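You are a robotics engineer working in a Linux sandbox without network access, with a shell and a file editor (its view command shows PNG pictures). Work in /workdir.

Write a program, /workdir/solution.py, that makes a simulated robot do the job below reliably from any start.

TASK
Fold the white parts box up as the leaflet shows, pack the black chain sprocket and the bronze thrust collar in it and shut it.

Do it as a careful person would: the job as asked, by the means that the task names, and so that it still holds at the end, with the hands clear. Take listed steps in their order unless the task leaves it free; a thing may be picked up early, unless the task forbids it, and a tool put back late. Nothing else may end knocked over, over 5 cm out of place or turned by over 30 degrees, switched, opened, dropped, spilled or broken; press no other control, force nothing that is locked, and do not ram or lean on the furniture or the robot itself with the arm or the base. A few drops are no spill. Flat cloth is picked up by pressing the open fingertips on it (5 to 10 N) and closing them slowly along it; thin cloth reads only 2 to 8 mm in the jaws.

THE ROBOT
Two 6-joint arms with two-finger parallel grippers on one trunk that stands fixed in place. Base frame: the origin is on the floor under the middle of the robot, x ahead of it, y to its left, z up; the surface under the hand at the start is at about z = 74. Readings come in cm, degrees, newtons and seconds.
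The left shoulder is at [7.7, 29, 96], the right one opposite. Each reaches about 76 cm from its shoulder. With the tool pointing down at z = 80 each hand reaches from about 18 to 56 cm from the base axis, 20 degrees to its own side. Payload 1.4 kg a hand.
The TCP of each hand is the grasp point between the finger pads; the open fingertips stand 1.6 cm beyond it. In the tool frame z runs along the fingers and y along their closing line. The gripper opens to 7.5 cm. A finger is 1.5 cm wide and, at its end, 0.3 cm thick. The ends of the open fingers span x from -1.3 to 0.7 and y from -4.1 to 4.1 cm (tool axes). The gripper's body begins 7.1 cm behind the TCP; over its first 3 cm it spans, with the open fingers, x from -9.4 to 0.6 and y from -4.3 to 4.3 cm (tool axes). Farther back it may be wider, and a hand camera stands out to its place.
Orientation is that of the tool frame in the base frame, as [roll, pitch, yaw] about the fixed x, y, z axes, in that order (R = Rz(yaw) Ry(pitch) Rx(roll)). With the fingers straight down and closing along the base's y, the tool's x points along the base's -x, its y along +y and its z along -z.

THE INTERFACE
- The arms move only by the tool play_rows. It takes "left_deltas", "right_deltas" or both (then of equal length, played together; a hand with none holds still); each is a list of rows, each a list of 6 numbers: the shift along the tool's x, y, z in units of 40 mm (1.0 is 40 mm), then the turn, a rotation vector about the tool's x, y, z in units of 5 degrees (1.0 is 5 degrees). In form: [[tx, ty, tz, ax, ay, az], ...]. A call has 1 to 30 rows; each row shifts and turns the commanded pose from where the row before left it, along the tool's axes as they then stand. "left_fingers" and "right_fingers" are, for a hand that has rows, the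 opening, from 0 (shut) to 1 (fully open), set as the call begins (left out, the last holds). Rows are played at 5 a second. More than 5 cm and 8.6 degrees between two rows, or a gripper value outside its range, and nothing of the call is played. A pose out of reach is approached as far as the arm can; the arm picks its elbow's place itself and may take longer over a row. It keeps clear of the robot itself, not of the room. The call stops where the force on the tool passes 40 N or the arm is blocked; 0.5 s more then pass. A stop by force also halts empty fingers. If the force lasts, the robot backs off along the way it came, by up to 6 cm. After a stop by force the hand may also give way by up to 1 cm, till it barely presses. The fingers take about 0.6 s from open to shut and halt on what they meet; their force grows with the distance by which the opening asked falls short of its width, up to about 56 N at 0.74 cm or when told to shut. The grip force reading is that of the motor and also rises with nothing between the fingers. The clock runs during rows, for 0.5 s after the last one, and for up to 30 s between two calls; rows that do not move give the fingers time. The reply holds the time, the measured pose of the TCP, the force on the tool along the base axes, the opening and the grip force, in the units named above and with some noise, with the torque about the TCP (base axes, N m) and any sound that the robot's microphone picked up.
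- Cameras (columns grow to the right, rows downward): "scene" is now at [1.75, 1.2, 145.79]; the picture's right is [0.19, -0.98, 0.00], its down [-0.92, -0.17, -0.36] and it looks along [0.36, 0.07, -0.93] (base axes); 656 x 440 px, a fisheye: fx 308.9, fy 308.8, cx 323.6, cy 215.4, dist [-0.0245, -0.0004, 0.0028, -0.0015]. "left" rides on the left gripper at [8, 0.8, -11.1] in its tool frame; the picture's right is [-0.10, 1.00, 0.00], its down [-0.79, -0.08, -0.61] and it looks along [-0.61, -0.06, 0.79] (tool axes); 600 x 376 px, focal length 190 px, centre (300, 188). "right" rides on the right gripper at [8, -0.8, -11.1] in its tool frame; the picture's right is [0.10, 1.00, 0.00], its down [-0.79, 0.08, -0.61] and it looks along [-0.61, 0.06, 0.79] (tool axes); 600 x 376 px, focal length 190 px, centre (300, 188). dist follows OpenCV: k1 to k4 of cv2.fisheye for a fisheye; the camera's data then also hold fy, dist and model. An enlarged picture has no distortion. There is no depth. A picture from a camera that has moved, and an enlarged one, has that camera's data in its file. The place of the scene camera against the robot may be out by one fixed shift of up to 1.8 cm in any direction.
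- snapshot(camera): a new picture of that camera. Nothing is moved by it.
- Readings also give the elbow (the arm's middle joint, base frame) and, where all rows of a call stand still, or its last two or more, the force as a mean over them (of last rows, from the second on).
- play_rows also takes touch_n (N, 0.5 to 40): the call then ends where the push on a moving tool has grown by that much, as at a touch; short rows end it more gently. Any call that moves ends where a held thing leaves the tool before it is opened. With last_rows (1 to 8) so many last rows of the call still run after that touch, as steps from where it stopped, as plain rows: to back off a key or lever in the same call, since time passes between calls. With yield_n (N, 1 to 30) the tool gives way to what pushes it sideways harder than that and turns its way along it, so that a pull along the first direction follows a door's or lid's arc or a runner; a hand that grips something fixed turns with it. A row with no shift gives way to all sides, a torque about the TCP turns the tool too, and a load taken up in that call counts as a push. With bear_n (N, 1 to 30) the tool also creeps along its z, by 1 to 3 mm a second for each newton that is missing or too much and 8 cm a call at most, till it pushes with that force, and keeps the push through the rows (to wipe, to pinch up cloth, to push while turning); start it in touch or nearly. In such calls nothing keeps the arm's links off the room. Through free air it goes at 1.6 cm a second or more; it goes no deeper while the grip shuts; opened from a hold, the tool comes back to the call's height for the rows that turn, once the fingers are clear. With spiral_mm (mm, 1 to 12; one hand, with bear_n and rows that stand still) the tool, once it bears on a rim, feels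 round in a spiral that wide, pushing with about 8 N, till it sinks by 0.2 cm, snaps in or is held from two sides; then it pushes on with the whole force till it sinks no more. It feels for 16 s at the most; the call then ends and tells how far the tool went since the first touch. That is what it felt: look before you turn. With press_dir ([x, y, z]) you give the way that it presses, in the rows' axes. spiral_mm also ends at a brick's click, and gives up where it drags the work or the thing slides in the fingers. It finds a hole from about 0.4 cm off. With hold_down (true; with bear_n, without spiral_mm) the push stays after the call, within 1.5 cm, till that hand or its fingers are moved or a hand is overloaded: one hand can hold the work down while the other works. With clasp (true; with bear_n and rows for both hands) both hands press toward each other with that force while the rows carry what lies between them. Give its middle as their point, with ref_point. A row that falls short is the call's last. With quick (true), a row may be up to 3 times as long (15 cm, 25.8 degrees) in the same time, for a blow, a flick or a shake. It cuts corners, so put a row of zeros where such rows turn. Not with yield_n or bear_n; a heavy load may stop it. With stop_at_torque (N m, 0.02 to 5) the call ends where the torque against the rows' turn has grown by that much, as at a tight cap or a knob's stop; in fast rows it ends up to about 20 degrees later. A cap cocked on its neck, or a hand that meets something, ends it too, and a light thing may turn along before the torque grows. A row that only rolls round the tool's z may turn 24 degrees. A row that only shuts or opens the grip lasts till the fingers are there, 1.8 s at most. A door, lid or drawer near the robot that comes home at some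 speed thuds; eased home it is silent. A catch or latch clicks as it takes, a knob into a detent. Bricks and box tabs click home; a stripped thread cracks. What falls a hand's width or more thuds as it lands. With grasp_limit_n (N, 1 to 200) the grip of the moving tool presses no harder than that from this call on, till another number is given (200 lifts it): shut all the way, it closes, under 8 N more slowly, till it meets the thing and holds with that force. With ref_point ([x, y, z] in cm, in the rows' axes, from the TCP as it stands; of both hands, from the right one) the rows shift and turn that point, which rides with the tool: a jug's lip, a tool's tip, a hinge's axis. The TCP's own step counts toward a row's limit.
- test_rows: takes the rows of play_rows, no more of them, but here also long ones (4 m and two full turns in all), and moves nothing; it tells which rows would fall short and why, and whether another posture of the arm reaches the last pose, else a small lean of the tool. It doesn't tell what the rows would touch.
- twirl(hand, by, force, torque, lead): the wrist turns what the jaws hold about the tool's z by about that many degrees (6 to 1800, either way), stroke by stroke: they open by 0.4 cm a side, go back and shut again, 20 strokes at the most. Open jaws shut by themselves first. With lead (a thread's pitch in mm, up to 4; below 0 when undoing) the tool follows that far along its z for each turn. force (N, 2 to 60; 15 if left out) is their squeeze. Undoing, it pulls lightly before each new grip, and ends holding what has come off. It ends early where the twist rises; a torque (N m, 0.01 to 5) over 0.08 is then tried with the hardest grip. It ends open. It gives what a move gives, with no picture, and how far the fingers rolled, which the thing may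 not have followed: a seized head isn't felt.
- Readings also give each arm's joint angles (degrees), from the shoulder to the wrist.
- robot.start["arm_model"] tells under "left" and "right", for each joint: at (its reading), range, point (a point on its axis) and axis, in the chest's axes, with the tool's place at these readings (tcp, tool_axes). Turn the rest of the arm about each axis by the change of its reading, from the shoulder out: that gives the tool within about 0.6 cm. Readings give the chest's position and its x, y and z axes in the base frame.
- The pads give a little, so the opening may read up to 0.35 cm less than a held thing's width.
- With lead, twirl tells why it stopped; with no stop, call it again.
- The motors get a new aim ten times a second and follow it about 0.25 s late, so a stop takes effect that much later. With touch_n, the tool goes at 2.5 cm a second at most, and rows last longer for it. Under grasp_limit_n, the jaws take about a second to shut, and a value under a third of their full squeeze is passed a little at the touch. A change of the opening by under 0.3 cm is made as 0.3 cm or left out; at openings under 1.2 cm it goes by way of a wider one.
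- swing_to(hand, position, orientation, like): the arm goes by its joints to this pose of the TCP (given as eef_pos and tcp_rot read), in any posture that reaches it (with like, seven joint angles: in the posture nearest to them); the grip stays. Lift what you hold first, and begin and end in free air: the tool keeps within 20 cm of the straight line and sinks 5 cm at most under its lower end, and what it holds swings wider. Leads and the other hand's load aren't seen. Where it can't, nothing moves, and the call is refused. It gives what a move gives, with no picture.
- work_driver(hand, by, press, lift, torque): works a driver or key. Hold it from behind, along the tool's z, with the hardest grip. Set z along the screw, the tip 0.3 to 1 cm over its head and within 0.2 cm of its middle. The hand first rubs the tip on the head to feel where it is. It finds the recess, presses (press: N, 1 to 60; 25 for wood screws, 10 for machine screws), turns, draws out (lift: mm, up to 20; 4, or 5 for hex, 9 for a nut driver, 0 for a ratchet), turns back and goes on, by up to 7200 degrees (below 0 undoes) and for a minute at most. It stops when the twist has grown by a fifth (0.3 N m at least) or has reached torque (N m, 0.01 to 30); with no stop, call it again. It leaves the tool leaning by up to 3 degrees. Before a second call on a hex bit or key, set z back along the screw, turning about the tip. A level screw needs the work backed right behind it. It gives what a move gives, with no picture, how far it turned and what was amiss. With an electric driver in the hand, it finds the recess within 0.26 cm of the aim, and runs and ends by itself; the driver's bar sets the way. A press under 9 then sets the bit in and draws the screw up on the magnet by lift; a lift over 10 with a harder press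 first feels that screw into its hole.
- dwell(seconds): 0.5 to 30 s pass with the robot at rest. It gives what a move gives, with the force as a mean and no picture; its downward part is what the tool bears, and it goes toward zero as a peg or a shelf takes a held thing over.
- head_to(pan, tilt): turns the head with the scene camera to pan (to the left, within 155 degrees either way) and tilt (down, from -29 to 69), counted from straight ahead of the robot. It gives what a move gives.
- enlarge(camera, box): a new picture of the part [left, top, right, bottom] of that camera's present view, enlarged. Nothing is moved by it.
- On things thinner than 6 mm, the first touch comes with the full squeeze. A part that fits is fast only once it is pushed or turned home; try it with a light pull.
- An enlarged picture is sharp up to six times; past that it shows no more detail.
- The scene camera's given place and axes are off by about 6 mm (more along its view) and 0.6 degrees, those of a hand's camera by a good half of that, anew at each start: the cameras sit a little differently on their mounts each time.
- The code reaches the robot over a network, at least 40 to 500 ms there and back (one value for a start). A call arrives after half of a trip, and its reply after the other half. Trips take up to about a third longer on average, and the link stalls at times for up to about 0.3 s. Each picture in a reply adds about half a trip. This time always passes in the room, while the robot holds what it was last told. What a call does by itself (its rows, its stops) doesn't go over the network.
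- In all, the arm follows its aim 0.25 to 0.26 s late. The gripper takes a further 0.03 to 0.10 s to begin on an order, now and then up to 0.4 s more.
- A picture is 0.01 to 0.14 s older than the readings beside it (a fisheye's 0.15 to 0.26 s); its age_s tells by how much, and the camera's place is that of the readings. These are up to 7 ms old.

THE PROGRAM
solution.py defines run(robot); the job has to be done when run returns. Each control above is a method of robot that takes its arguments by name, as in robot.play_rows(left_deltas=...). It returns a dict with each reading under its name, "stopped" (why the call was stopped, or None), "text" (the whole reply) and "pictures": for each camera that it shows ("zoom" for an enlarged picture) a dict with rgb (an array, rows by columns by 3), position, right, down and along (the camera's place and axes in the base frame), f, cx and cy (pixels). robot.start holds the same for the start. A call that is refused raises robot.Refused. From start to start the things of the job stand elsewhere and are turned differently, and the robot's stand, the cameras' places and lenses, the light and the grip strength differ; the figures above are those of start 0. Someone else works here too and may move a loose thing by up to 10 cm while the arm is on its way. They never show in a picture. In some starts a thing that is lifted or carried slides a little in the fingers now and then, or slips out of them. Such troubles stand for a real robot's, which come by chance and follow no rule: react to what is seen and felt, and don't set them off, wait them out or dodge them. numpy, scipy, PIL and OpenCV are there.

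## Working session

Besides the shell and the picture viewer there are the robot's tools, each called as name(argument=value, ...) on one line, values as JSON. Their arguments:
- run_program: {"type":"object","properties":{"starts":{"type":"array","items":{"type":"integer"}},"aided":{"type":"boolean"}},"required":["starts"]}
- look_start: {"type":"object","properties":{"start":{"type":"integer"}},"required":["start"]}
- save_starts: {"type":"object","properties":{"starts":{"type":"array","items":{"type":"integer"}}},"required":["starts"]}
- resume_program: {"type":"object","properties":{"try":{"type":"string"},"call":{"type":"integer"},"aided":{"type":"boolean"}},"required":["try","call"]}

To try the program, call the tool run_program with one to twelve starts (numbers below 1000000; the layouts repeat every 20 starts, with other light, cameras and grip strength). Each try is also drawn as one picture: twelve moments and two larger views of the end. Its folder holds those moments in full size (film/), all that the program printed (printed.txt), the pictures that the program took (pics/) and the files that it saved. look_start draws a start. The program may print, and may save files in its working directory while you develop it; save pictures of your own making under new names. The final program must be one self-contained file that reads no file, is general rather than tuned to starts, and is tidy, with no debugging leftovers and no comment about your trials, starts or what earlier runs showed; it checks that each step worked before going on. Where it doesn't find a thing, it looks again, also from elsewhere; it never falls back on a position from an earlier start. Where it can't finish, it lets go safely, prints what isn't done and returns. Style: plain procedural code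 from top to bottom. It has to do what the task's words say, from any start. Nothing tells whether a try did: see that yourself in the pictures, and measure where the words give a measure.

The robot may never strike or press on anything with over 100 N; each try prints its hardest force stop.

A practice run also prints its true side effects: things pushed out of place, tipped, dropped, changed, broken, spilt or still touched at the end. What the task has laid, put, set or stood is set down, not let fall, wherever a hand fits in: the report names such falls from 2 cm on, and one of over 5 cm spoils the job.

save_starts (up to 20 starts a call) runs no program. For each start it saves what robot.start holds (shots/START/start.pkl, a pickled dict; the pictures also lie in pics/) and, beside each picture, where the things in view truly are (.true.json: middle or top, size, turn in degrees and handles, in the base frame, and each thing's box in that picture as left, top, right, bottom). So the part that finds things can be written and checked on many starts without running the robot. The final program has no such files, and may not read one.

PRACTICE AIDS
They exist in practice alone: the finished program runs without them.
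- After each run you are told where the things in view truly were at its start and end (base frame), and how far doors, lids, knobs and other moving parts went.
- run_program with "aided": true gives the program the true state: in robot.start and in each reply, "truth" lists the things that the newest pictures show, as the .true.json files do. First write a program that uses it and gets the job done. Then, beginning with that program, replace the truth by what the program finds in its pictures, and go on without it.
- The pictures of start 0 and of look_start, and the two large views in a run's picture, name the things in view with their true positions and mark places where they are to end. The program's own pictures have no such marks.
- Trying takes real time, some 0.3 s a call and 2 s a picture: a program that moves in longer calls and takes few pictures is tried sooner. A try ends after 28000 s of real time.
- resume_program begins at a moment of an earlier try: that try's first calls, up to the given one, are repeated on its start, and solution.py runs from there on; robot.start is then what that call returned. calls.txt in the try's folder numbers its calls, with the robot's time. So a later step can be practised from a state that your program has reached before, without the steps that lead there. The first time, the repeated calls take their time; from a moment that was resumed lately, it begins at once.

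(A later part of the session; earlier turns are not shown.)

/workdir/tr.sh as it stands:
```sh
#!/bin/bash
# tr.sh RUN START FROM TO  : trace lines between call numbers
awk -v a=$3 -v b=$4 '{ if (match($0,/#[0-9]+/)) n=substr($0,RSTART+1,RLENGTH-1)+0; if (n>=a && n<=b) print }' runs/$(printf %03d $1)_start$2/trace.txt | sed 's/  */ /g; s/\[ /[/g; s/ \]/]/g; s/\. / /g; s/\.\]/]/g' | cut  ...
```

```bash
cd /workdir && ./tr.sh 48 18 0 2000 200 | grep -n "lid" | grep -E "swing_lid|lower_lid|tuck|press_home|look" | tail -40; echo; ./tr.sh 58 14 504 575 180 | sed 's/front=90 top=80 inner=99//'
```

```text
30:#470 swing_lid:4 r [1.2 23.8 1.1] d [-0.1 0.2 0.1] F [0 1 2] op 0.00 g 39 front=90 top=90 inner=89 back=17 flap=72 s-=89 w-=90 e-+=84 s+=89 w+=92 e+-=90 e++=87 B[38.0, 17.0, 74.1],-155,0
31:#471 swing_lid:6 r [1.2 17 9.3] d [-0.3 0.6 0] F [-4 2 -3] op 0.00 g 39 front=90 top=90 inner=89 back=42 lid=10 flap=74 s-=89 w-=90 e-+=86 s+=89 w+=92 e+-=90 e++=87 B[38.0, 17.0, 74.1],-155,0
32:#472 swing_lid:6 r [1.2 11.2 12.5] d [-0.2 0.8 -0.8] F [0 1 -3] op 0.00 g 39 front=90 top=90 inner=89 back=67 lid=9 flap=73 s-=89 w-=90 e-+=88 s+=89 w+=92 e+-=90 e++=88 B[38.0, 17.0, 74.1],-155,0
33:#473 swing_lid:6 r [1.2 6.5 12.6] d [-0.5 0.6 0.2] F [5 2 0] op 0.00 g 39 front=90 top=90 inner=89 back=90 lid=9 flap=73 s-=89 w-=90 e-+=90 s+=89 w+=92 e+-=90 e++=90 B[38.0, 17.0, 74.1],-155,0
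34:#474 swing_lid:6 r [1.2 1.9 10.8] d [-0.9 1.2 0.1] F [5 3 1] op 0.00 g 38 front=90 top=90 inner=89 back=90 lid=47 flap=73 s-=89 w-=90 e-+=90 s+=89 w+=92 e+-=90 e++=90 B[38.0, 17.0, 74.1],-155,0
35:#475 swing_lid:6 r [1.2 1.4 10.2] d [-0.9 1 0.3] F [6 4 2] op 0.00 g 39 front=90 top=90 inner=89 back=90 lid=53 flap=73 s-=89 w-=90 e-+=90 s+=89 w+=92 e+-=90 e++=90 B[38.0, 17.0, 74.1],-155,0
36:#476 swing_lid:8 l [1.2 -7.1 6.9] d [0 0.4 -0.3] F [0 -1 -4] op 0.00 g 42 front=90 top=90 inner=89 back=90 lid=52 flap=73 s-=89 w-=90 e-+=90 s+=89 w+=92 e+-=90 e++=90 B[37.8, 17.4, 74.1],-156,0
37:#477 swing_lid:9 l [1.2 -12.5 10.5] d [-0.1 0.4 -0.2] F [-0 1 -2] op 0.00 g 42 front=90 top=90 inner=89 back=90 lid=51 flap=73 s-=89 w-=90 e-+=90 s+=89 w+=92 e+-=90 e++=90 B[37.7, 17.6, 74.2],-156,0
38: look 5 #478 l ok=True 57/0.72 dpose [0.1 0.2] 0.1 {'top': -3.3, 'inner': 3.3} 0.7s front=90 top=90 inner=89 back=90 lid=51 flap=73 s-=89 w-=90 e-+=90 s+=89 w+=92 e+-=90 e++=90 B[37.7, 17.6, 74.2],-15
39:#479 lower_lid:4 r [1.2 0.6 8.5] d [-0.8 0.4 0.8] F [6 4 2] op 0.00 g 39 front=90 top=90 inner=89 back=90 lid=64 flap=73 s-=89 w-=90 e-+=90 s+=89 w+=92 e+-=90 e++=90 B[37.4, 18.3, 74.1],-156,0
40: look 6 #480 l ok=True 97/0.86 dpose [0.1 0.2] -0.6 {'top': -3.3, 'inner': 3.3} 0.4s front=90 top=90 inner=89 back=90 lid=64 flap=73 s-=89 w-=90 e-+=90 s+=89 w+=92 e+-=90 e++=90 B[37.4, 18.3, 74.2],-1
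41:#482 tuck_flap:4 l [1.2 -7.6 8.8] d [0.1 0.4 -0.4] F [-0 -3 4] op 0.00 g 42 front=90 top=90 inner=89 back=90 lid=67 flap=90 s-=89 w-=90 e-+=90 s+=89 w+=92 e+-=90 e++=90 B[37.5, 18.1, 74.1],-156,0
42:#483 tuck_flap:6 l [1.1 -6.9 8.5] d [0.1 0.3 -0.4] F [-1 -3 1] op 0.00 g 42 front=90 top=90 inner=89 back=90 lid=67 flap=103 s-=89 w-=90 e-+=90 s+=89 w+=92 e+-=90 e++=90 B[37.5, 18.1, 74.1],-156,0
43:#485 lower_lid:4 r [1.2 0.8 7.2] d [-0.8 0.5 0.1] F [5 3 3] op 0.00 g 39 front=90 top=90 inner=89 back=87 lid=86 flap=92 s-=89 w-=90 e-+=89 s+=89 w+=92 e+-=90 e++=89 B[37.5, 18.0, 74.1],-156,0
44:#486 tuck_flap:9 l [1.2 -10 8] d [0.2 0.3 -0.5] F [3 2 2] op 0.00 g 42 front=90 top=90 inner=89 back=88 lid=86 flap=92 s-=89 w-=90 e-+=90 s+=89 w+=92 e+-=90 e++=90 B[37.5, 18.0, 74.1],-156,0
45: look 7 #487 l ok=True 85/0.91 dpose [0.1 0.4] -0.5 {'top': -3.3, 'inner': 3.2} 0.4s front=90 top=90 inner=89 back=88 lid=86 flap=92 s-=89 w-=90 e-+=90 s+=89 w+=92 e+-=90 e++=90 B[37.5, 18.0, 74.1],-1
46:#489 lower_lid:4 r [1.3 0.6 6.5] d [-0.7 0.6 -0] F [-0 1 3] op 0.00 g 39 front=90 top=90 inner=89 back=88 lid=93 flap=87 s-=89 w-=90 e-+=90 s+=89 w+=92 e+-=90 e++=90 B[37.5, 18.0, 74.1],-156,0
47:#490 lower_lid:4 r [1.3 0.5 6.3] d [-0.4 0.4 -0.3] F [1 2 12] op 0.00 g 38 front=90 top=90 inner=89 back=89 lid=94 flap=86 s-=90 w-=90 e-+=91 s+=90 w+=92 e+-=90 e++=91 B[37.5, 18.0, 74.1],-156,0
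48: look 8 #491 l ok=True 70/0.74 dpose [0.1 0.5] -1.0 {'top': -3.3, 'inner': 3.2, 'lid': -2.2, 'flap': 8.0} 0.6s front=90 top=90 inner=89 back=89 lid=94 flap=86 s-=90 w-=90 e-+=91 s+=90 w+=92 e+-=90 e++
50:#493 lower_lid:4 r [1.3 0.7 7] d [-0.4 0.6 -0.9] F [1 -0 -3] op 0.00 g 39 front=90 top=90 inner=89 back=88 lid=95 flap=85 s-=90 w-=90 e-+=90 s+=90 w+=92 e+-=90 e++=90 B[37.5, 18.0, 74.1],-156,0
51:#494 lower_lid:4 r [1.3 1 8.7] d [-0.1 0.2 -1] F [1 -0 -3] op 0.00 g 40 front=90 top=90 inner=89 back=88 lid=95 flap=85 s-=90 w-=90 e-+=90 s+=90 w+=92 e+-=90 e++=90 B[37.5, 18.0, 74.2],-156,0
52:#495 lower_lid:4 r [1.3 2.5 11.3] d [0.1 0.3 -1.2] F [-3 -2 -3] op 0.00 g 39 front=90 top=90 inner=89 back=88 lid=95 flap=85 s-=90 w-=90 e-+=90 s+=90 w+=92 e+-=90 e++=90 B[37.5, 18.0, 74.2],-156,0
53: look 9 #497 l ok=True 91/0.83 dpose [0.1 0.4] -1.2 {'top': -3.3, 'inner': 3.2, 'lid': -3.1, 'flap': 8.8, 's-': 2.5, 's+': 3.2} 0.6s front=90 top=90 inner=89 back=88 lid=95 flap=85 s-=90 w-=90 e-+=90 

 look 31 #504 l ok=True 176/0.70 dpose [-0.1 -0.2] -0.3 {'front': -2.8} 0.3s  back=20 lid=58 flap=58 s-=90 w-=90 e-+=86 s+=90 w+=92 e++=86 B[35.1, 0.2, 74.1
== 1039 #504 lift_lid lid l  back=20 lid=58 flap=58 s-=90 w-=90 e-+=86 s+=90 w+=92 e++=86 B[35.1, 0.2, 74.1],-15,0
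#505 swing_lid:8 l [-1.2 17 9.3] d [-0.3 0.1 -0.2] F [1 0 2] op 0.00 g 38  back=26 lid=38 flap=58 s-=90 w-=90 e-+=86 s+=90 w+=92 e++=86 B[35.1, 0.2, 74.1],-
#506 swing_lid:8 l [-1.2 11.2 12.5] d [-0.1 0.1 -0] F [3 2 -3] op 0.00 g 39  back=49 lid=43 flap=58 s-=90 w-=90 e-+=87 s+=90 w+=92 e++=87 B[35.1, 0.2, 74.1]
#507 swing_lid:8 l [-1.2 6.5 12.6] d [0.1 0.1 0] F [-0 1 -3] op 0.00 g 38  back=66 lid=52 flap=58 s-=90 w-=90 e-+=88 s+=90 w+=92 e++=88 B[35.1, 0.2, 74.1],-
#508 swing_lid:8 l [-1.2 1.9 10.8] d [0.1 0.2 -0] F [-3 1 2] op 0.00 g 38  back=84 lid=60 flap=58 s-=90 w-=90 e-+=89 s+=90 w+=91 e++=89 B[35.1, 0.2, 74.1],-
#509 swing_lid:8 l [-1.2 1.4 10.2] d [0 0.1 0.1] F [-4 1 2] op 0.00 g 39  back=86 lid=62 flap=58 s-=90 w-=90 e-+=89 s+=90 w+=91 e++=89 B[35.1, 0.2, 74.1],-1
#510 swing_lid:10 r [-1.2 -7.1 6.9] d [-0.1 -0.6 -0.8] F [-0 -1 -3] op 0.00 g 39  back=86 lid=62 flap=58 s-=90 w-=90 e-+=89 s+=90 w+=91 e++=89 B[35.1, 0.2, 
#511 swing_lid:11 r [-1.2 -12.5 10.5] d [-0.1 0 -0] F [-0 1 -3] op 0.00 g 39  back=86 lid=62 flap=58 s-=90 w-=90 e-+=89 s+=90 w+=91 e++=89 B[35.1, 0.2, 74.1
 look 32 #512 r ok=True 85/0.64 dpose [-0.1 -0.3] 0.0 {'back': 3.6, 'lid': -3.7} 0.8s  back=86 lid=62 flap=58 s-=90 w-=90 e-+=89 s+=90 w+=91 e++=89 B[35.1, 
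#513 lower_lid:4 l [-1.2 0.9 9.2] d [0.1 -0.1 0.2] F [0 2 3] op 0.00 g 39  back=89 lid=68 flap=58 s-=90 w-=90 e-+=90 s+=90 w+=91 e++=90 B[35.1, 0.2, 74.1],-
 look 33 #514 r ok=True 124/0.83 dpose [-0 -0.3] -0.2 {} 0.4s  back=89 lid=68 flap=58 s-=90 w-=90 e-+=90 s+=90 w+=91 e++=90 B[35.1, 0.2, 74.1],-15,0
== 1055 #514 swing_lid lid l  back=89 lid=68 flap=58 s-=90 w-=90 e-+=90 s+=90 w+=91 e++=90 B[35.1, 0.2, 74.1],-15,0
#515 tuck_flap:3 r [-1.2 -7.8 8.1] d [-0.1 -0.1 -0.2] F [-2 -4 3] op 0.00 g 40  back=86 lid=73 flap=74 s-=90 w-=90 e-+=89 s+=90 w+=91 e++=89 B[35.1, 0.2, 74
#516 tuck_flap:5 r [-1.1 -6.6 7.6] d [-0.2 -0.5 -0.3] F [-3 -5 2] op 0.00 g 39  back=86 lid=73 flap=92 s-=90 w-=90 e-+=89 s+=90 w+=91 e++=89 B[35.1, 0.2, 74
#517 lower_lid:4 l [-1.3 0.4 8.1] d [0.2 0.3 0.8] F [-5 6 13] op 0.00 g 39  back=87 lid=74 flap=93 s-=90 w-=90 e-+=89 s+=90 w+=91 e++=90 B[35.1, 0.2, 74.1],
#518 tuck_flap:7 r [-1.2 -10 8] d [-0 0.1 0.1] F [2 2 -2] op 0.00 g 39  back=90 lid=71 flap=96 s-=90 w-=90 e-+=90 s+=90 w+=91 e++=90 B[35.1, 0.2, 74.1],-15,
 look 34 #519 r ok=True 87/0.84 dpose [-0.1 -0.6] -0.2 {'flap': -6.6} 0.4s  back=90 lid=71 flap=96 s-=90 w-=90 e-+=90 s+=90 w+=91 e++=90 B[35.1, 0.2, 74.1],
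PRINT #519 the flap hasn't gone in; trying again
#520 let_go:10 r [-1.2 -9.7 8] d [-0.2 -0.1 0.1] F [1 2 -2] op 2.50 g 0  back=90 lid=71 flap=97 s-=90 w-=90 e-+=90 s+=90 w+=91 e++=90 B[35.1, 0.2, 74.1],-15
#521 let_go:11 r [-0.4 -12 11.1] d [0.1 -0 0.1] F [-1 1 -3] op 2.50 g 0  back=90 lid=71 flap=97 s-=90 w-=90 e-+=90 s+=90 w+=91 e++=90 B[35.1, 0.1, 74.1],-15
#522 rise:5 r [-0.4 -12.1 21] d [0.3 -0 0.2] F [-1 0 -3] op 2.50 g 0  back=90 lid=71 flap=97 s-=90 w-=90 e-+=90 s+=90 w+=91 e++=90 B[35.1, 0.1, 74.1],-15,0
#523 park:3 r [6.3 -33.3 23.4] d [-0 -0.3 -0.1] F [1 1 -2] op 2.50 g 0  back=90 lid=71 flap=97 s-=90 w-=90 e-+=90 s+=90 w+=91 e++=90 B[35.2, 0.1, 74.1],-15,
#525 let_go:10 l [-1.3 0.7 8.1] d [0.2 -1 1.7] F [-6 4 11] op 2.44 g 0  back=90 lid=71 flap=96 s-=90 w-=90 e-+=90 s+=90 w+=91 e++=90 B[35.2, 0.1, 74.1],-15,
#526 let_go:11 l [-3.1 2.9 10.9] d [0.3 -0.3 0.4] F [4 -1 -1] op 2.50 g 0  back=82 lid=59 flap=61 s-=90 w-=90 e-+=89 s+=90 w+=91 e++=89 B[35.2, 0.1, 74.1],-
#527 rise:5 l [-3.1 2.9 21] d [0.2 -0.1 0.6] F [0 0 -2] op 2.50 g 0  back=55 lid=45 flap=60 s-=90 w-=90 e-+=87 s+=90 w+=91 e++=87 B[35.2, 0.1, 74.1],-15,0
#528 park:3 l [-15.3 32.2 23.4] d [-0.3 0.2 -0.1] F [-3 -2 -3] op 2.50 g 0  back=35 lid=31 flap=58 s-=90 w-=90 e-+=86 s+=90 w+=91 e++=86 B[35.2, 0.1, 74.1],
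== 1081 #529 let_go  back=35 lid=31 flap=58 s-=90 w-=90 e-+=86 s+=90 w+=91 e++=86 B[35.2, 0.1, 74.1],-15,0
 look 35 #531 s ok=True 141/0.82 dpose [-0.4 -0.3] -0.5 {'e-+': 3.9, 'e++': 4.2} 16.1s  back=35 lid=31 flap=58 s-=90 w-=90 e-+=86 s+=90 w+=91 e++=86 B[35.2,
#532 travel:9 r [-8 -0 9] d [-1.1 0.2 -0] F [-3 -6 -0] op 7.50 g 0  back=35 lid=31 flap=58 s-=90 w-=90 e-+=86 s+=90 w+=91 e++=86 B[35.2, 0.1, 74.1],-15,0
 look 36 #533 r ok=True 108/0.73 dpose [-0.4 -0] -0.4 {'front': -2.4, 'back': 3.2, 'lid': -2.3, 'e-+': 3.5, 'e++': 3.7} 5.7s  back=35 lid=31 flap=58 s-=90 w
#534 carry:2 r [-8 -0 3.2] d [-0.9 0.3 0.1] F [-1 0 2] op 4.99 g 0  back=35 lid=31 flap=58 s-=90 w-=90 e-+=86 s+=90 w+=91 e++=86 B[35.2, 0.1, 74.1],-15,0
#535 carry:3 r [-8 -0 3.2] d [-0.6 0.2 -0.1] F [0 -1 4] op 0.21 g 52  back=36 lid=32 flap=58 s-=90 w-=90 e-+=86 s+=90 w+=91 e++=86 B[34.2, 0.4, 74.1],-14,0
#536 carry:7 r [-8 -0 3.2] d [-0.2 0.3 -0.2] F [2 5 -1] op 0.21 g 52 front=90 top=80 inner=100 back=36 lid=32 flap=58 s-=91 w-=90 e-+=87 s+=90 w+=91 e++=86 B[37.7, -8.7, 74.1],-15,
#537 carry:8 r [-8 -0 3.2] d [-0.3 0.2 -0.3] F [2 4 -2] op 4.00 g 0 front=90 top=80 inner=100 back=36 lid=32 flap=58 s-=91 w-=90 e-+=87 s+=90 w+=91 e++=86 B[37.7, -8.7, 74.1],-15,0
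== 1121 #537 carry [38 -9 -0.3] front=90 top=80 inner=100 back=36 lid=32 flap=58 s-=91 w-=90 e-+=87 s+=90 w+=91 e++=86 B[37.7, -8.7, 74.1],-15,0
#538 station:23 r [-8 -0 9] d [-0.1 0.1 -0.1] F [-1 1 -3] op 4.00 g 0 front=90 top=80 inner=100 back=36 lid=32 flap=58 s-=91 w-=90 e-+=87 s+=90 w+=91 e++=86 B[37.7, -8.7, 74.1],-15
 look 37 #539 r ok=True 110/0.79 dpose [-0.3 -0.4] -0.3 {'front': -2.3, 'back': 2.0, 'e-+': 2.6, 'e++': 3.1} 0.5s front=90 top=80 inner=100 back=36 lid=32 flap=58 s-=91 w-=90 e-+=8
#540 rise:5 r [-7.5 0.3 20] d [0.1 0.3 -0.1] F [-0 -0 -3] op 4.00 g 0 front=90 top=80 inner=100 back=36 lid=32 flap=58 s-=91 w-=90 e-+=87 s+=90 w+=91 e++=86 B[37.7, -8.7, 74.1],-15
#541 park:3 r [-2.8 -31.7 23.6] d [-0 -0.4 0.4] F [3 -0 2] op 4.00 g 0 front=90 top=80 inner=100 back=36 lid=32 flap=58 s-=91 w-=90 e-+=87 s+=90 w+=91 B[37.7, -8.7, 74.1],-15,0
#542 travel:9 l [-1.2 20 16] d [-0.2 -0.3 0] F [-5 1 -1] op 7.50 g 0 top=80 inner=100 back=40 lid=37 flap=58 s-=91 w-=90 e-+=87 s+=90 w+=91 e++=86 B[37.7, -8.7, 74.1],-15,0
 look 38 #543 l ok=False 0/0.00 dpose [-0.3 -0.4] -0.3 {'back': -2.3, 'lid': -7.6, 'e-+': 2.3, 'e++': 2.6} 0.5s top=80 inner=100 back=40 lid=37 flap=58 s-=91 w-=90 e-+=87 s+=90 w+=
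VISION RESET
#544 travel:6 r [2.6 -26 23.4] d [-0.2 -0.3 0.1] F [4 -1 2] op 4.00 g 0 front=90 top=80 back=40 lid=37 flap=58 s-=91 w-=90 e-+=87 s+=90 w+=91 e++=86 B[37.7, -8.7, 74.1],-15,0
#545 travel:9 r [-1.2 -8 9] d [-0.2 0.1 -0.3] F [1 -1 2] op 0.00 g 39 front=90 top=80 inner=100 back=40 lid=37 flap=58 s-=91 w-=90 e-+=87 s+=90 w+=91 e++=86 B[37.7, -8.7, 74.1],-15
#546 touch_down:2 r [-1.2 -6.9 7.1] d [-0.3 0 -0.3] F [1 -1 1] op 0.00 g 39 front=90 top=80 inner=100 back=40 lid=37 flap=58 s-=91 w-=90 e-+=87 s+=90 w+=91 e++=86 B[37.7, -8.7, 74.
#547 touch_down:3 r [-1.2 -6.9 6.1] d [-0.2 -0.2 -0] F [-0 -6 21] op 0.00 g 39 front=90 top=80 inner=100 back=40 lid=37 flap=58 s-=91 w-=90 e-+=87 s+=90 w+=91 e++=86 B[37.7, -8.7, 
 look 39 #548 l ok=True 149/0.68 dpose [-0.2 -0.2] -0.2 {'front': -4.0} 0.4s front=90 top=80 inner=100 back=40 lid=37 flap=58 s-=91 w-=90 e-+=87 s+=90 w+=91 e++=86 B[37.7, -8.7, 74
== 1142 #548 lift_lid lid l front=90 top=80 inner=100 back=40 lid=37 flap=58 s-=91 w-=90 e-+=87 s+=90 w+=91 e++=86 B[37.7, -8.7, 74.1],-15,0
#549 swing_lid:8 l [-1.2 17 9.3] d [-0.2 0.1 -0.2] F [-0 0 2] op 0.00 g 37 front=90 top=80 inner=100 back=40 lid=37 flap=58 s-=91 w-=90 e-+=87 s+=90 w+=91 e++=86 B[37.7, -8.7, 74.1
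#550 swing_lid:8 l [-1.2 11.2 12.5] d [-0.2 -0.1 -0.3] F [-1 1 -4] op 0.00 g 36 front=90 top=80 inner=100 back=52 lid=40 flap=58 s-=91 w-=90 e-+=88 s+=90 w+=91 e++=87 B[37.7, -8.7,
#551 swing_lid:8 l [-1.2 6.5 12.6] d [-0 -0.1 0.1] F [-4 2 1] op 0.00 g 37 front=90 top=80 inner=100 back=69 lid=49 flap=58 s-=91 w-=90 e-+=89 s+=90 w+=91 e++=88 B[37.7, -8.7, 74.1
#552 swing_lid:8 l [-1.2 1.9 10.8] d [0 0.1 0.1] F [-4 3 1] op 0.00 g 37 front=90 top=80 inner=100 back=86 lid=57 flap=58 s-=91 w-=90 e-+=90 s+=90 w+=91 e++=89 B[37.7, -8.7, 74.1],
#553 swing_lid:8 l [-1.2 1.4 10.2] d [0.1 0 0.3] F [-5 3 1] op 0.00 g 37 front=90 top=80 inner=100 back=88 lid=59 flap=58 s-=91 w-=90 e-+=90 s+=90 w+=91 e++=90 B[37.7, -8.7, 74.1],
#554 swing_lid:10 r [-1.2 -7.1 6.9] d [-0.2 -0.2 -0.3] F [-0 1 -2] op 0.00 g 39 front=90 top=80 inner=100 back=88 lid=60 flap=58 s-=91 w-=90 e-+=90 s+=90 w+=91 e++=90 B[37.7, -8.7,
#555 swing_lid:11 r [-1.2 -12.5 10.5] d [0.1 0.1 0.2] F [-1 1 -4] op 0.00 g 40 front=90 top=80 inner=100 back=88 lid=60 flap=58 s-=91 w-=90 e-+=90 s+=90 w+=91 e++=90 B[37.7, -8.7, 
 look 40 #556 r ok=True 84/0.71 dpose [-0.4 -0.9] 0.4 {'front': -3.1, 'lid': -2.4} 1.1s front=90 top=80 inner=100 back=88 lid=60 flap=58 s-=91 w-=90 e-+=90 s+=90 w+=91 e++=90 B[37.
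#557 lower_lid:4 l [-1.1 1.3 9.1] d [0.1 0 0.3] F [-4 2 2] op 0.00 g 37 front=90 top=80 inner=100 back=90 lid=66 flap=58 s-=91 w-=90 e-+=90 s+=90 w+=91 e++=90 B[37.7, -8.7, 74.1],-
 look 41 #558 r ok=True 107/0.75 dpose [-0.2 -0.7] -0.1 {'front': -3.1} 0.9s front=90 top=80 inner=100 back=90 lid=66 flap=58 s-=91 w-=90 e-+=90 s+=90 w+=91 e++=90 B[37.7, -8.7, 74
== 1159 #558 swing_lid lid l front=90 top=80 inner=100 back=90 lid=66 flap=58 s-=91 w-=90 e-+=90 s+=90 w+=91 e++=90 B[37.7, -8.7, 74.1],-15,0
#559 tuck_flap:3 r [-1.2 -7.7 8.3] d [-0.1 0 -0.1] F [1 -1 3] op 0.00 g 39 front=90 top=80 inner=100 back=86 lid=73 flap=71 s-=91 w-=90 e-+=89 s+=90 w+=91 e++=89 B[37.7, -8.7, 74.1
#560 tuck_flap:5 r [-1.1 -6.6 7.8] d [-0.2 -0.1 -0.3] F [-3 -3 3] op 0.00 g 39 front=90 top=80 inner=100 back=86 lid=73 flap=88 s-=91 w-=90 e-+=89 s+=90 w+=91 e++=89 B[37.8, -8.6, 
#561 lower_lid:4 l [-1.3 0.6 8] d [0.3 0.4 1] F [-6 5 8] op 0.00 g 37 front=90 top=80 inner=100 back=86 lid=75 flap=86 s-=91 w-=90 e-+=89 s+=90 w+=91 e++=89 B[37.8, -8.6, 74.1],-15
#562 tuck_flap:7 r [-1.2 -10 8] d [-0.1 -0 0.1] F [1 1 -3] op 0.00 g 39 front=90 top=80 inner=100 back=87 lid=81 flap=60 s-=91 w-=90 e-+=90 s+=90 w+=91 e++=89 B[37.8, -8.6, 74.1],-
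 look 42 #563 r ok=True 69/0.78 dpose [-0.2 -0.7] -0.3 {'front': -3.1, 'back': 2.6, 'lid': -3.1, 'flap': 29.5} 1.0s front=90 top=80 inner=100 back=87 lid=81 flap=60 s-=91 w-=90 e-+
VISION RESET
== 1168 #563 tuck_flap lid l front=90 top=80 inner=100 back=87 lid=81 flap=60 s-=91 w-=90 e-+=90 s+=90 w+=91 e++=89 B[37.8, -8.6, 74.1],-15,0
#564 lower_lid:4 l [-1.4 0 6.8] d [0.2 -0.1 0.4] F [0 0 5] op 0.00 g 36 front=90 top=80 inner=100 back=90 lid=85 flap=47 s-=91 w-=90 e-+=90 s+=90 w+=91 e++=90 B[37.8, -8.6, 74.1],-
#565 press_home:5 l [-1.4 0 6.8] d [0.2 -0.2 0.4] F [-0 1 6] op 0.00 g 37 front=90 top=80 inner=100 back=90 lid=85 flap=47 s-=91 w-=90 e-+=90 s+=90 w+=91 e++=90 B[37.8, -8.6, 74.1]
#566 press_home:6 l [-1.4 0 9.2] d [-0.2 0.2 -0.6] F [-1 0 -4] op 0.00 g 36 front=90 top=80 inner=100 back=89 lid=76 flap=48 s-=91 w-=90 e-+=90 s+=90 w+=91 e++=90 B[37.8, -8.6, 74.
 look 43 #567 r ok=True 71/0.68 dpose [-0.2 -0.8] -0.2 {'flap': 12.3} 0.7s front=90 top=80 inner=100 back=89 lid=76 flap=48 s-=91 w-=90 e-+=90 s+=90 w+=91 e++=90 B[37.8, -8.6, 74.1
VISION RESET
#568 press_home:5 l [-1.4 0 6.8] d [-0.1 0.2 -0.3] F [-2 -1 11] op 0.00 g 36 front=90 top=80 inner=100 back=88 lid=90 flap=13 s-=91 w-=90 e-+=90 s+=90 w+=91 e++=90 B[37.8, -8.6, 74
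#569 press_home:6 l [-1.4 0 9.2] d [-0.3 0.7 -0.9] F [-0 0 -3] op 0.00 g 36 front=90 top=80 inner=100 back=87 lid=79 flap=34 s-=91 w-=90 e-+=90 s+=90 w+=91 e++=89 B[37.7, -8.5, 74.
 look 44 #570 r ok=True 81/0.79 dpose [-0.2 -0.8] -0.3 {'back': 2.4, 'lid': -2.7, 'flap': 14.4} 0.6s front=90 top=80 inner=100 back=86 lid=79 flap=34 s-=91 w-=90 e-+=90 s+=90 w+=91
VISION RESET
#571 press_home:9 l [-1.4 2 14.8] d [0.1 0.2 -0.3] F [1 -0 -4] op 0.00 g 37 front=90 top=80 inner=100 back=86 lid=75 flap=40 s-=91 w-=90 e-+=89 s+=90 w+=91 e++=89 B[37.7, -8.5, 74.
 look 45 #572 r ok=True 83/0.86 dpose [-0.1 -0.5] -0.1 {'flap': -5.4} 0.5s front=90 top=80 inner=100 back=86 lid=75 flap=40 s-=91 w-=90 e-+=89 s+=90 w+=91 e++=89 B[37.7, -8.5, 74.1
PRINT #572 the lid doesn't stay shut; trying again
#573 let_go:10 l [-1.4 1.9 14.8] d [0.1 0.2 -0.3] F [0 -2 -1] op 2.50 g 0 front=90 top=80 inner=100 back=86 lid=75 flap=40 s-=91 w-=90 e-+=89 s+=90 w+=91 e++=89 B[37.7, -8.5, 74.1]
#574 let_go:11 l [-3.2 4.1 17.6] d [0.2 0.2 -0.1] F [4 -3 -1] op 2.50 g 0 front=90 top=80 inner=100 back=86 lid=75 flap=40 s-=91 w-=90 e-+=89 s+=90 w+=91 e++=89 B[37.7, -8.5, 74.1]
#575 rise:5 l [-3.2 4.1 21] d [0.7 0.1 0.5] F [1 -1 -1] op 2.50 g 0 front=90 top=80 inner=100 back=86 lid=75 flap=40 s-=91 w-=90 e-+=89 s+=90 w+=91 e++=89 B[37.7, -8.5, 74.1],-15,0
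```

```bash
cd /workdir && cat src/h_two.py src/k_pack.py; ls runs/058_start14 runs/058_start14/pics | head -150
```

```text
# ---------------------------------------------------------------- folding with one hand while the other holds the blank

def on_panel(name, point, angles):
    """A point of the flat blank and its panel's axes, in the box frame, with creases at these angles."""
    x = np.r_[0, 0, 0, S.x[3:]]
    for crease, degrees in angles.items():
        x[SLOT[crease]] = np.radians(degrees)
    turn, shift = (frames[NAMES.index(name)] for frames in panel_frames(x)[:2])
    return turn @ point + shift - [0, 0, TABLE], turn


def on_blank(v, lean):
    """Poses that press on the flat blank at v, leaning towards +v."""
    return [(np.array([0, v, 2 * HALF_CARD]) + 2 * pointing(x)[:, 0], pointing(x, lean, 90)) for x in (0, 180)]


def at_front(heading, v=-6.9, height=6.1, u=0):
    """The pose that presses on the rolled wall, with the backs of the fingers nearly level."""
    return np.array([u, v, height]), pointing(heading, 38, heading + 180)


def over(pose):
    """The pose drawn back along the fingers until they clear the walls."""
    point, R = pose
    return point - R[:, 2] * (8 - point[2]) / -R[2, 2], R


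def hold_blank(way):
    holder = other(way.arm)
    travel(holder, *over(way.hold), 0, alone=False)
    touch_down(holder, way.hold, 12)


def release_blank(way):
    move(other(way.arm), [(way.hold[0] + [0, 0, 0.5], way.hold[1])], force=[0, 0, 0], rows=2)
    move(other(way.arm), [over(way.hold)])
    park(other(way.arm))


EAR_START = 32  # closing the open fingers at this angle takes a straight ear along
EAR_END = 147
EAR_LEAST = {-1: 78, 1: 81}  # front and back; a back ear that stands out farther jams the back wall


def on_ear(work, degrees, up=0):
    """The pose with the fingers astride the ear's top edge."""
    _, s, t = work.name
    point, turn = on_panel(work.name, [s * (11.3 + up), t * 11.1, 0], {work.name: degrees, ("side", s): 82 + up})
    x, z = np.array([0, work.facing, 0]), np.array([-s, 0, 0])
    return point, turn @ np.c_[x, np.cross(z, x), z]


def ways_to_turn(ear, holds):
    """Each way to turn an ear while the other hand takes one of these holds."""
    ways = []
    for arm, facing, hold in product(S.arms.values(), (-1, 1), holds):
        way = SimpleNamespace(arm=arm, name=ear, facing=facing, hold=hold)
        held, free = [on_ear(way, x) for x in (EAR_START, 90, EAR_END)], [on_ear(way, x, 6) for x in (EAR_START, 90)]
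        way.poses, way.ready = [(arm, held + free, 3.5), (other(arm), [hold] * 3 + [over(hold)] * 2, 0)], free[0]
        ways.append(way)
    return ways


def fold_ear(ways):
    """Turns an ear in by its top edge and overbends it until it stays nearly square to its wall."""
    name, rest = ways[0].name, KEPT * EAR_END
    for _ in range(4):
        way = arrive(ways)
        arm = way.arm
        if angle(name) > EAR_LEAST[name[2]]:
            return
        start = max(angle(name), EAR_START)
        S.doubt = {name: (0, 115)}
        hold_blank(way)
        move(arm, [on_ear(way, start, up) for up in (6, 3, 0)], opening=OPEN if start < 60 else 4)
        move(arm, [on_ear(way, start)], opening=0, rows=4, grasp_limit_n=20)
        move(arm, [on_ear(way, x) for x in arc(start, EAR_END, 7.5)], turn_speed=40, rows=(EAR_END - start) // 7.5 + 27)
        move(arm, [on_ear(way, x) for x in arc(EAR_END, rest, 7.5)], turn_speed=40)
        move(arm, [on_ear(way, rest)], opening=3.5, rows=2)
        move(arm, [on_ear(way, rest, 6)])
        release_blank(way)
        expect(name, rest)
    raise Failed(f"the {name} won't stay in")


def mend_ears(_):
    """Turns the back ears in again where they have opened."""
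    for ear in (("ear", s, 1) for s in (-1, 1)):
        if angle(ear) < EAR_LEAST[1]:
            fold_ear(ways_to_turn(ear, [at_front(x) for x in (70, 90, 110)]))


# The roll (the sum of the angles of the wall top's two creases), the tool's lean, its opening and its push.
ROLL_PATH = ((45, -40, 5, 0), (70, -40, 5.6, 1.5), (95, -35, 6, 3), (115, -28, 5.8, 4), (130, -20, 5.2, 5),
             (140, -14, 4.6, 5), (150, -8, 3.6, 5))
PLATE = np.array([-8, 0, -6])  # where the gripper's base meets a wall that stands between the fingers


def rocked(way, lean, roll):
    """The tool across the front wall, tipped along it so that its base comes to lie over the wall's top."""
    return leaning(way, lean) @ spin(1, np.radians(np.interp(roll, [45, 140], [0, 24])))


def behind(way, front, roll, lean=-40, opening=0):
    """The pose with the inner fingertip behind the inner wall, or under its end while that is low."""
    lead = np.interp(roll, [0, 18, 45, 100], [0, 9, 9, 0])
    edge = on_panel("inner", [way.side * np.interp(front, [0, 70], [0, 5.6]), -19.2, -HALF_CARD],
                    {"front": front, "top": roll / 2 - lead, "inner": roll / 2 + lead})[0]
    downward = -slope(way, max(front + roll, 103 + lean))
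    point = edge + downward * min(2, (edge[2] - 0.4) / max(-downward[2], 0.01))
    return point + slope(way, lean) * (opening / 2 + 0.25 * (front + roll < 140)), rocked(way, lean, roll)


def astride(way, up=0):
    """The pose with the fingers astride the rolled wall and the gripper's base on its top."""
    return np.array([5.6 * way.side, -7.33, 2.3 + up]), rocked(way, 0, 180)


def on_ears(height):
    """The pose with the backs of the fingers across both back ears."""
    return at_front(270, 5.6, height)


def ways_to_roll():
    ways = []
    for arm, side in product(S.arms.values(), (-1, 1)):
        way = SimpleNamespace(arm=arm, heading=90 - 90 * side, out=np.array([0, -1.0, 0]), side=side)
        way.ready = np.array([0, -15, 10]), leaning(way, -15)
        poses = [way.ready, behind(way, 0, 18), behind(way, 45, 30), astride(way), astride(way, 6.5)]
        poses += [behind(way, 90, *state[:3]) for state in ROLL_PATH[::2]]
        way.poses = [(arm, poses, 3.5), (other(arm), [on_ears(9.5)] + [on_ears(5.4)] * (len(poses) - 1), 6)]
        ways.append(way)
    return ways


def hold_sides(holder):
    """Presses on both back ears and draws them together, which stands the side walls upright."""
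    travel(holder, *on_ears(9.5), OPEN, alone=False)
    look(holder)
    touch_down(holder, on_ears(6.3), 6)
    for opening, height in ((6.7, 6), (5.9, 5.7), (5.2, 5.4)):
        move(holder, [on_ears(height)], opening=opening, force=[0, 0, -12], rows=4)


def raise_front(way):
    """Gets the inner fingertip behind the inner wall and lifts the front wall by it."""
    arm, front, roll = way.arm, angle("front"), angle("top") + angle("inner")
    opening = 6 * (front > 35)
    point, R = behind(way, front, roll, opening=opening)
    move(arm, [(point + [0, -4, 5], R)], opening=opening, rows=6)
    move(arm, [(point + [0, -2.5, 0.3], R), (point, R)], speed=6)
    states = [(x, roll + (x - front) / 5) for x in arc(front, 70, 12)]
    move(arm, [behind(way, *state, opening=opening) for state in states], speed=5)
    for wider in (2.5, 5) * (not opening):
        move(arm, [behind(way, *states[-1], opening=wider)], opening=wider)


def snap_tabs(way):
    """Bears on the wall's top and pinches the wall again and again till the tabs drop in. Tells whether they did."""
    arm, (point, R) = way.arm, astride(way)
    top, S.heard = (point + R @ (PLATE - TIP), R), ""
    move(arm, [astride(way, 0.3)], opening=0, rows=8, force=[0, 0, -3], grasp_limit_n=15)
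    for push, squeeze in ((15, 20), (22, 20), (22, 30), (26, 20), (26, 45), (29, 30), (29, 45)):
        for opening in (0, 1.5):
            move(arm, [top], PLATE, 1, rows=5, force=[0, 0, -push], opening=opening, grasp_limit_n=squeeze)
        if "click" in S.heard:
            break
    move(arm, [top], PLATE, rows=3, force=[0, 0, 0])
    return "click" in S.heard


def roll_front(ways):
    """Raises the front wall and rolls the inner wall down over the ears until its tabs click."""
    way = arrive(ways)
    arm, holder = way.arm, other(way.arm)
    path = [state for state in ROLL_PATH if state[0] > angle("top") + angle("inner")]
    hold_sides(holder)
    S.doubt = {"front": (0, 92), "inner": (0, 130)}
    raise_front(way)
    for roll, lean, opening, push in path:
        move(arm, [behind(way, 90, roll, lean, opening)], speed=3, rows=3, force=[0, 0, -push], opening=opening)
    home = snap_tabs(way)
    move(arm, [astride(way)], opening=3, rows=3)
    for roll, lean, opening, _ in ROLL_PATH[:1:-1] * (not home):
        move(arm, [behind(way, 90, roll, lean, opening)], opening=opening)
    move(arm, [astride(way, 7)])
    move(holder, [on_ears(5.6)], force=[0, 0, 0], rows=2)
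    move(holder, [on_ears(9.5)])
    park(holder)
    if not home:
        expect("front", 52)
        S.x[[SLOT["top"], SLOT["inner"]]] = np.radians([35, 72])
        raise Failed("the tabs haven't clicked")
    for name in (("side", -1), ("side", 1), ("ear", -1, -1), ("ear", 1, -1)):
        S.x[SLOT[name]] = np.pi / 2
    S.x[[SLOT["top"], SLOT["inner"]]] = np.radians([80, 100])
    S.doubt = {("ear", s, 1): (60, 100) for s in (-1, 1)}
    expect("front", 90)


# ---------------------------------------------------------------- handling the parts

HUB_GRIP = 0.5  # the fingertips' height for taking a part by its hub, just over its flange


def grips(arm, places):
    """The least leaning way to hold a part that suits all these places: a tool orientation for each."""
    points = np.array([[[*place, TABLE + height] for place in places] for height in (HUB_GRIP, 9)])
    back = [np.degrees(np.arctan2(*(arm.base[:2] - place)[::-1])) for place in places]
    for lean in sorted(range(-15, 46, 5), key=abs):
        for turn in (0, 20, -20, 45, -45, 70, -70):
            R = np.array([pointing(x + turn, lean, x + turn) for x in back])
            q = aims_for(arm, points, np.stack([R, R]))
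            centres, radii = balls(arm, q, OPEN)
            if slack(arm, q).min() > 5 and (room_gap(centres) - radii).min() > 1.2:
                return R
    raise Failed("a part is out of reach")


def steer(arm, point, R, **options):
    """Goes to a pose and makes up for most of what the arm misses it by. Gives the point aimed at."""
    move(arm, [(point, R)], **options)
    miss = where(arm) - point
    if norm(miss) > 0.3:
        point = point - 0.6 * miss
        move(arm, [(point, R)])
    return point


def take(arm, k, R):
    """Looks at a part from near by, takes it by its hub and lifts it a little."""
    travel(arm, *to_box(np.r_[S.parts[k], TABLE + 9], R), OPEN)
    for height in (6, 2.5):
        places = find_discs(picture(arm.hand), *(S.parts[k][:, None] + np.arange(-9, 9, 0.2)))
        places = [place for place in places if norm(place - S.parts[k]) < 4]
        if not places:
            raise Failed("a part isn't where it was")
        S.parts[k] = places[0]
        point, turn = to_box(np.r_[places[0], TABLE + height], R)
        move(arm, [(point, turn)], speed=6)
    point = steer(arm, point - [0, 0, 1.55], turn, speed=4)
    move(arm, [(point, turn)], opening=0, rows=4, grasp_limit_n=15)
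    if arm.opening > 3.5:  # a fingertip has met the flange
        move(arm, [(point + [0, 0, 0.5], turn)], opening=arm.opening + 0.8, rows=3)
        move(arm, [(point + [0, 0, 0.5], turn)], opening=0, rows=4, grasp_limit_n=15)
    move(arm, [(point, turn)], opening=max(arm.opening + 0.7, 3.6), rows=2)
    move(arm, [(point - [0, 0, 0.5], turn)], speed=2, force=[0, 0, -3], rows=3)
    move(arm, [(point - [0, 0, 0.5], turn)], opening=0, rows=4, grasp_limit_n=50)
    arm.loaded = True
    convey(arm, [(point + [0, 0, 1], turn)], speed=4, force=[0, 0, 0])


def convey(arm, poses, **options):
    """Moves the part in the fingers. It may shift in them, but not leave them."""
    for pose in poses:
        try:
            move(arm, [pose], **options)
        except Failed as trouble:
            if "left the tool" not in str(trouble) or arm.opening < 2:
                raise
            move(arm, [pose], **options)
        if arm.opening < 2:
            raise Failed("the part isn't in the fingers")


def set_down(arm, point, R):
    """Lowers the part in the fingers until it bears on what lies at this point, and lets go."""
    convey(arm, [(point + [0, 0, 2], R)], speed=6)
    point = steer(arm, point + [0, 0, 1.6], R) - [0, 0, 1.6 - HUB_GRIP]
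    convey(arm, [(point, R)], speed=1.5, force=[0, 0, -4], rows=6)
    move(arm, [(point, R)], force=[0, 0, 0], opening=arm.opening + 1.2, rows=3)
    arm.loaded = False
    move(arm, [(point + [0, 0, 8.5], R)])


def put_aside():
    """Moves the parts to the right, off the blank's way and within easy reach."""
    arm, rim = S.arms["right"], blank_rims(S.x[None, POSE])[0, :, :2]
    xs, ys = np.arange(S.table_edge + 6, 52), np.arange(max(S.table_end + 6, -33), -10)
    spots = np.stack(np.meshgrid(xs, ys), -1).reshape(-1, 2)
    spots = spots[(abs(norm(spots - arm.base[:2]) - 34) < 11) & (room_gap(np.insert(spots, 2, TABLE, 1)) > 9)
                  & (norm(spots[:, None] - rim).min(1) > 6)]
    for k in np.argsort([place[1] for place in S.parts]):
        place, free = S.parts[k], spots[norm(spots - S.parts[k - 1]) > 9]
        worth = norm(free - [33, 10]) - 0.15 * norm(free - place)
        upright = grips(arm, [place])[0, 2, 2] < -0.999
        if len(free) and not (upright and norm(place - [33, 10]) > worth.max() - 3):
            spot = free[worth.argmax()]
            start, end = grips(arm, [place, spot])
            take(arm, k, start)
            convey(arm, [to_box(np.r_[S.parts[k], TABLE + 2.7], start), to_box(np.r_[spot, TABLE + 2.7], end)], speed=12)
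            set_down(arm, *to_box(np.r_[spot, TABLE], end))
            S.parts[k] = spot


def ways_to_pack():
    """The two parts side by side on the floor, set in with the fingers closing across the box."""
    ways = []
    for R in map(pointing, (90, 270)):
        spots = [np.array([u, 0, 2 * HALF_CARD]) + ahead * R[:, 0] for u, ahead in ((-2.9, 0.3), (2.9, 2.4))]
        poses = [(spot + [0, 0, up], R) for spot in spots for up in (HUB_GRIP, 9)]
        ways.append(SimpleNamespace(arm=S.arms["right"], spots=spots, R=R, ready=(np.array([0, 0, 10]), R),
                                    poses=[(S.arms["right"], poses, 4.5)]))
    return ways


def parts_inside(arm):
    """Where, in the box frame, this hand's camera sees parts on the box's floor."""
    places = find_discs(picture(arm.hand), *(S.x[:2, None] + np.arange(-10, 10, 0.2)), 0.45)
    places = [to_box(np.r_[place, TABLE], DOWN)[0] for place in places]
    return [place for place in places if abs(place).max() < 6]


def pack(ways):
    """Sets the parts into the box, one by one, until both are seen in it."""
    for _ in range(4):
        way = arrive(ways)
        arm, inside = way.arm, parts_inside(way.arm)
        if len(inside) >= 2:
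            S.parts = []
            return
        if len(S.parts) != 2 - len(inside):
            find_parts(2 - len(inside))
        if not S.parts:
            raise Failed("a part isn't found")
        spot = max(way.spots, key=lambda spot: sum(norm(spot - place) for place in inside))
        R = grips(arm, S.parts[:1])[0]
        take(arm, 0, R)
        convey(arm, [to_box(np.r_[S.parts[0], TABLE + 7.8], R), (spot + [0, 0, 7.5], way.R)], speed=14, turn_speed=40)
        set_down(arm, spot, way.R)
        del S.parts[0]
    raise Failed("the parts aren't seen in the box")
runs/058_start14:
calls.txt
ck_10.pkl
ck_11.pkl
ck_12.pkl
ck_13.pkl
ck_8.pkl
ck_9.pkl
film.png
printed.txt
scenes.pkl
solution.py
trace.txtls: cannot access 'runs/058_start14/pics': No such file or directory
```

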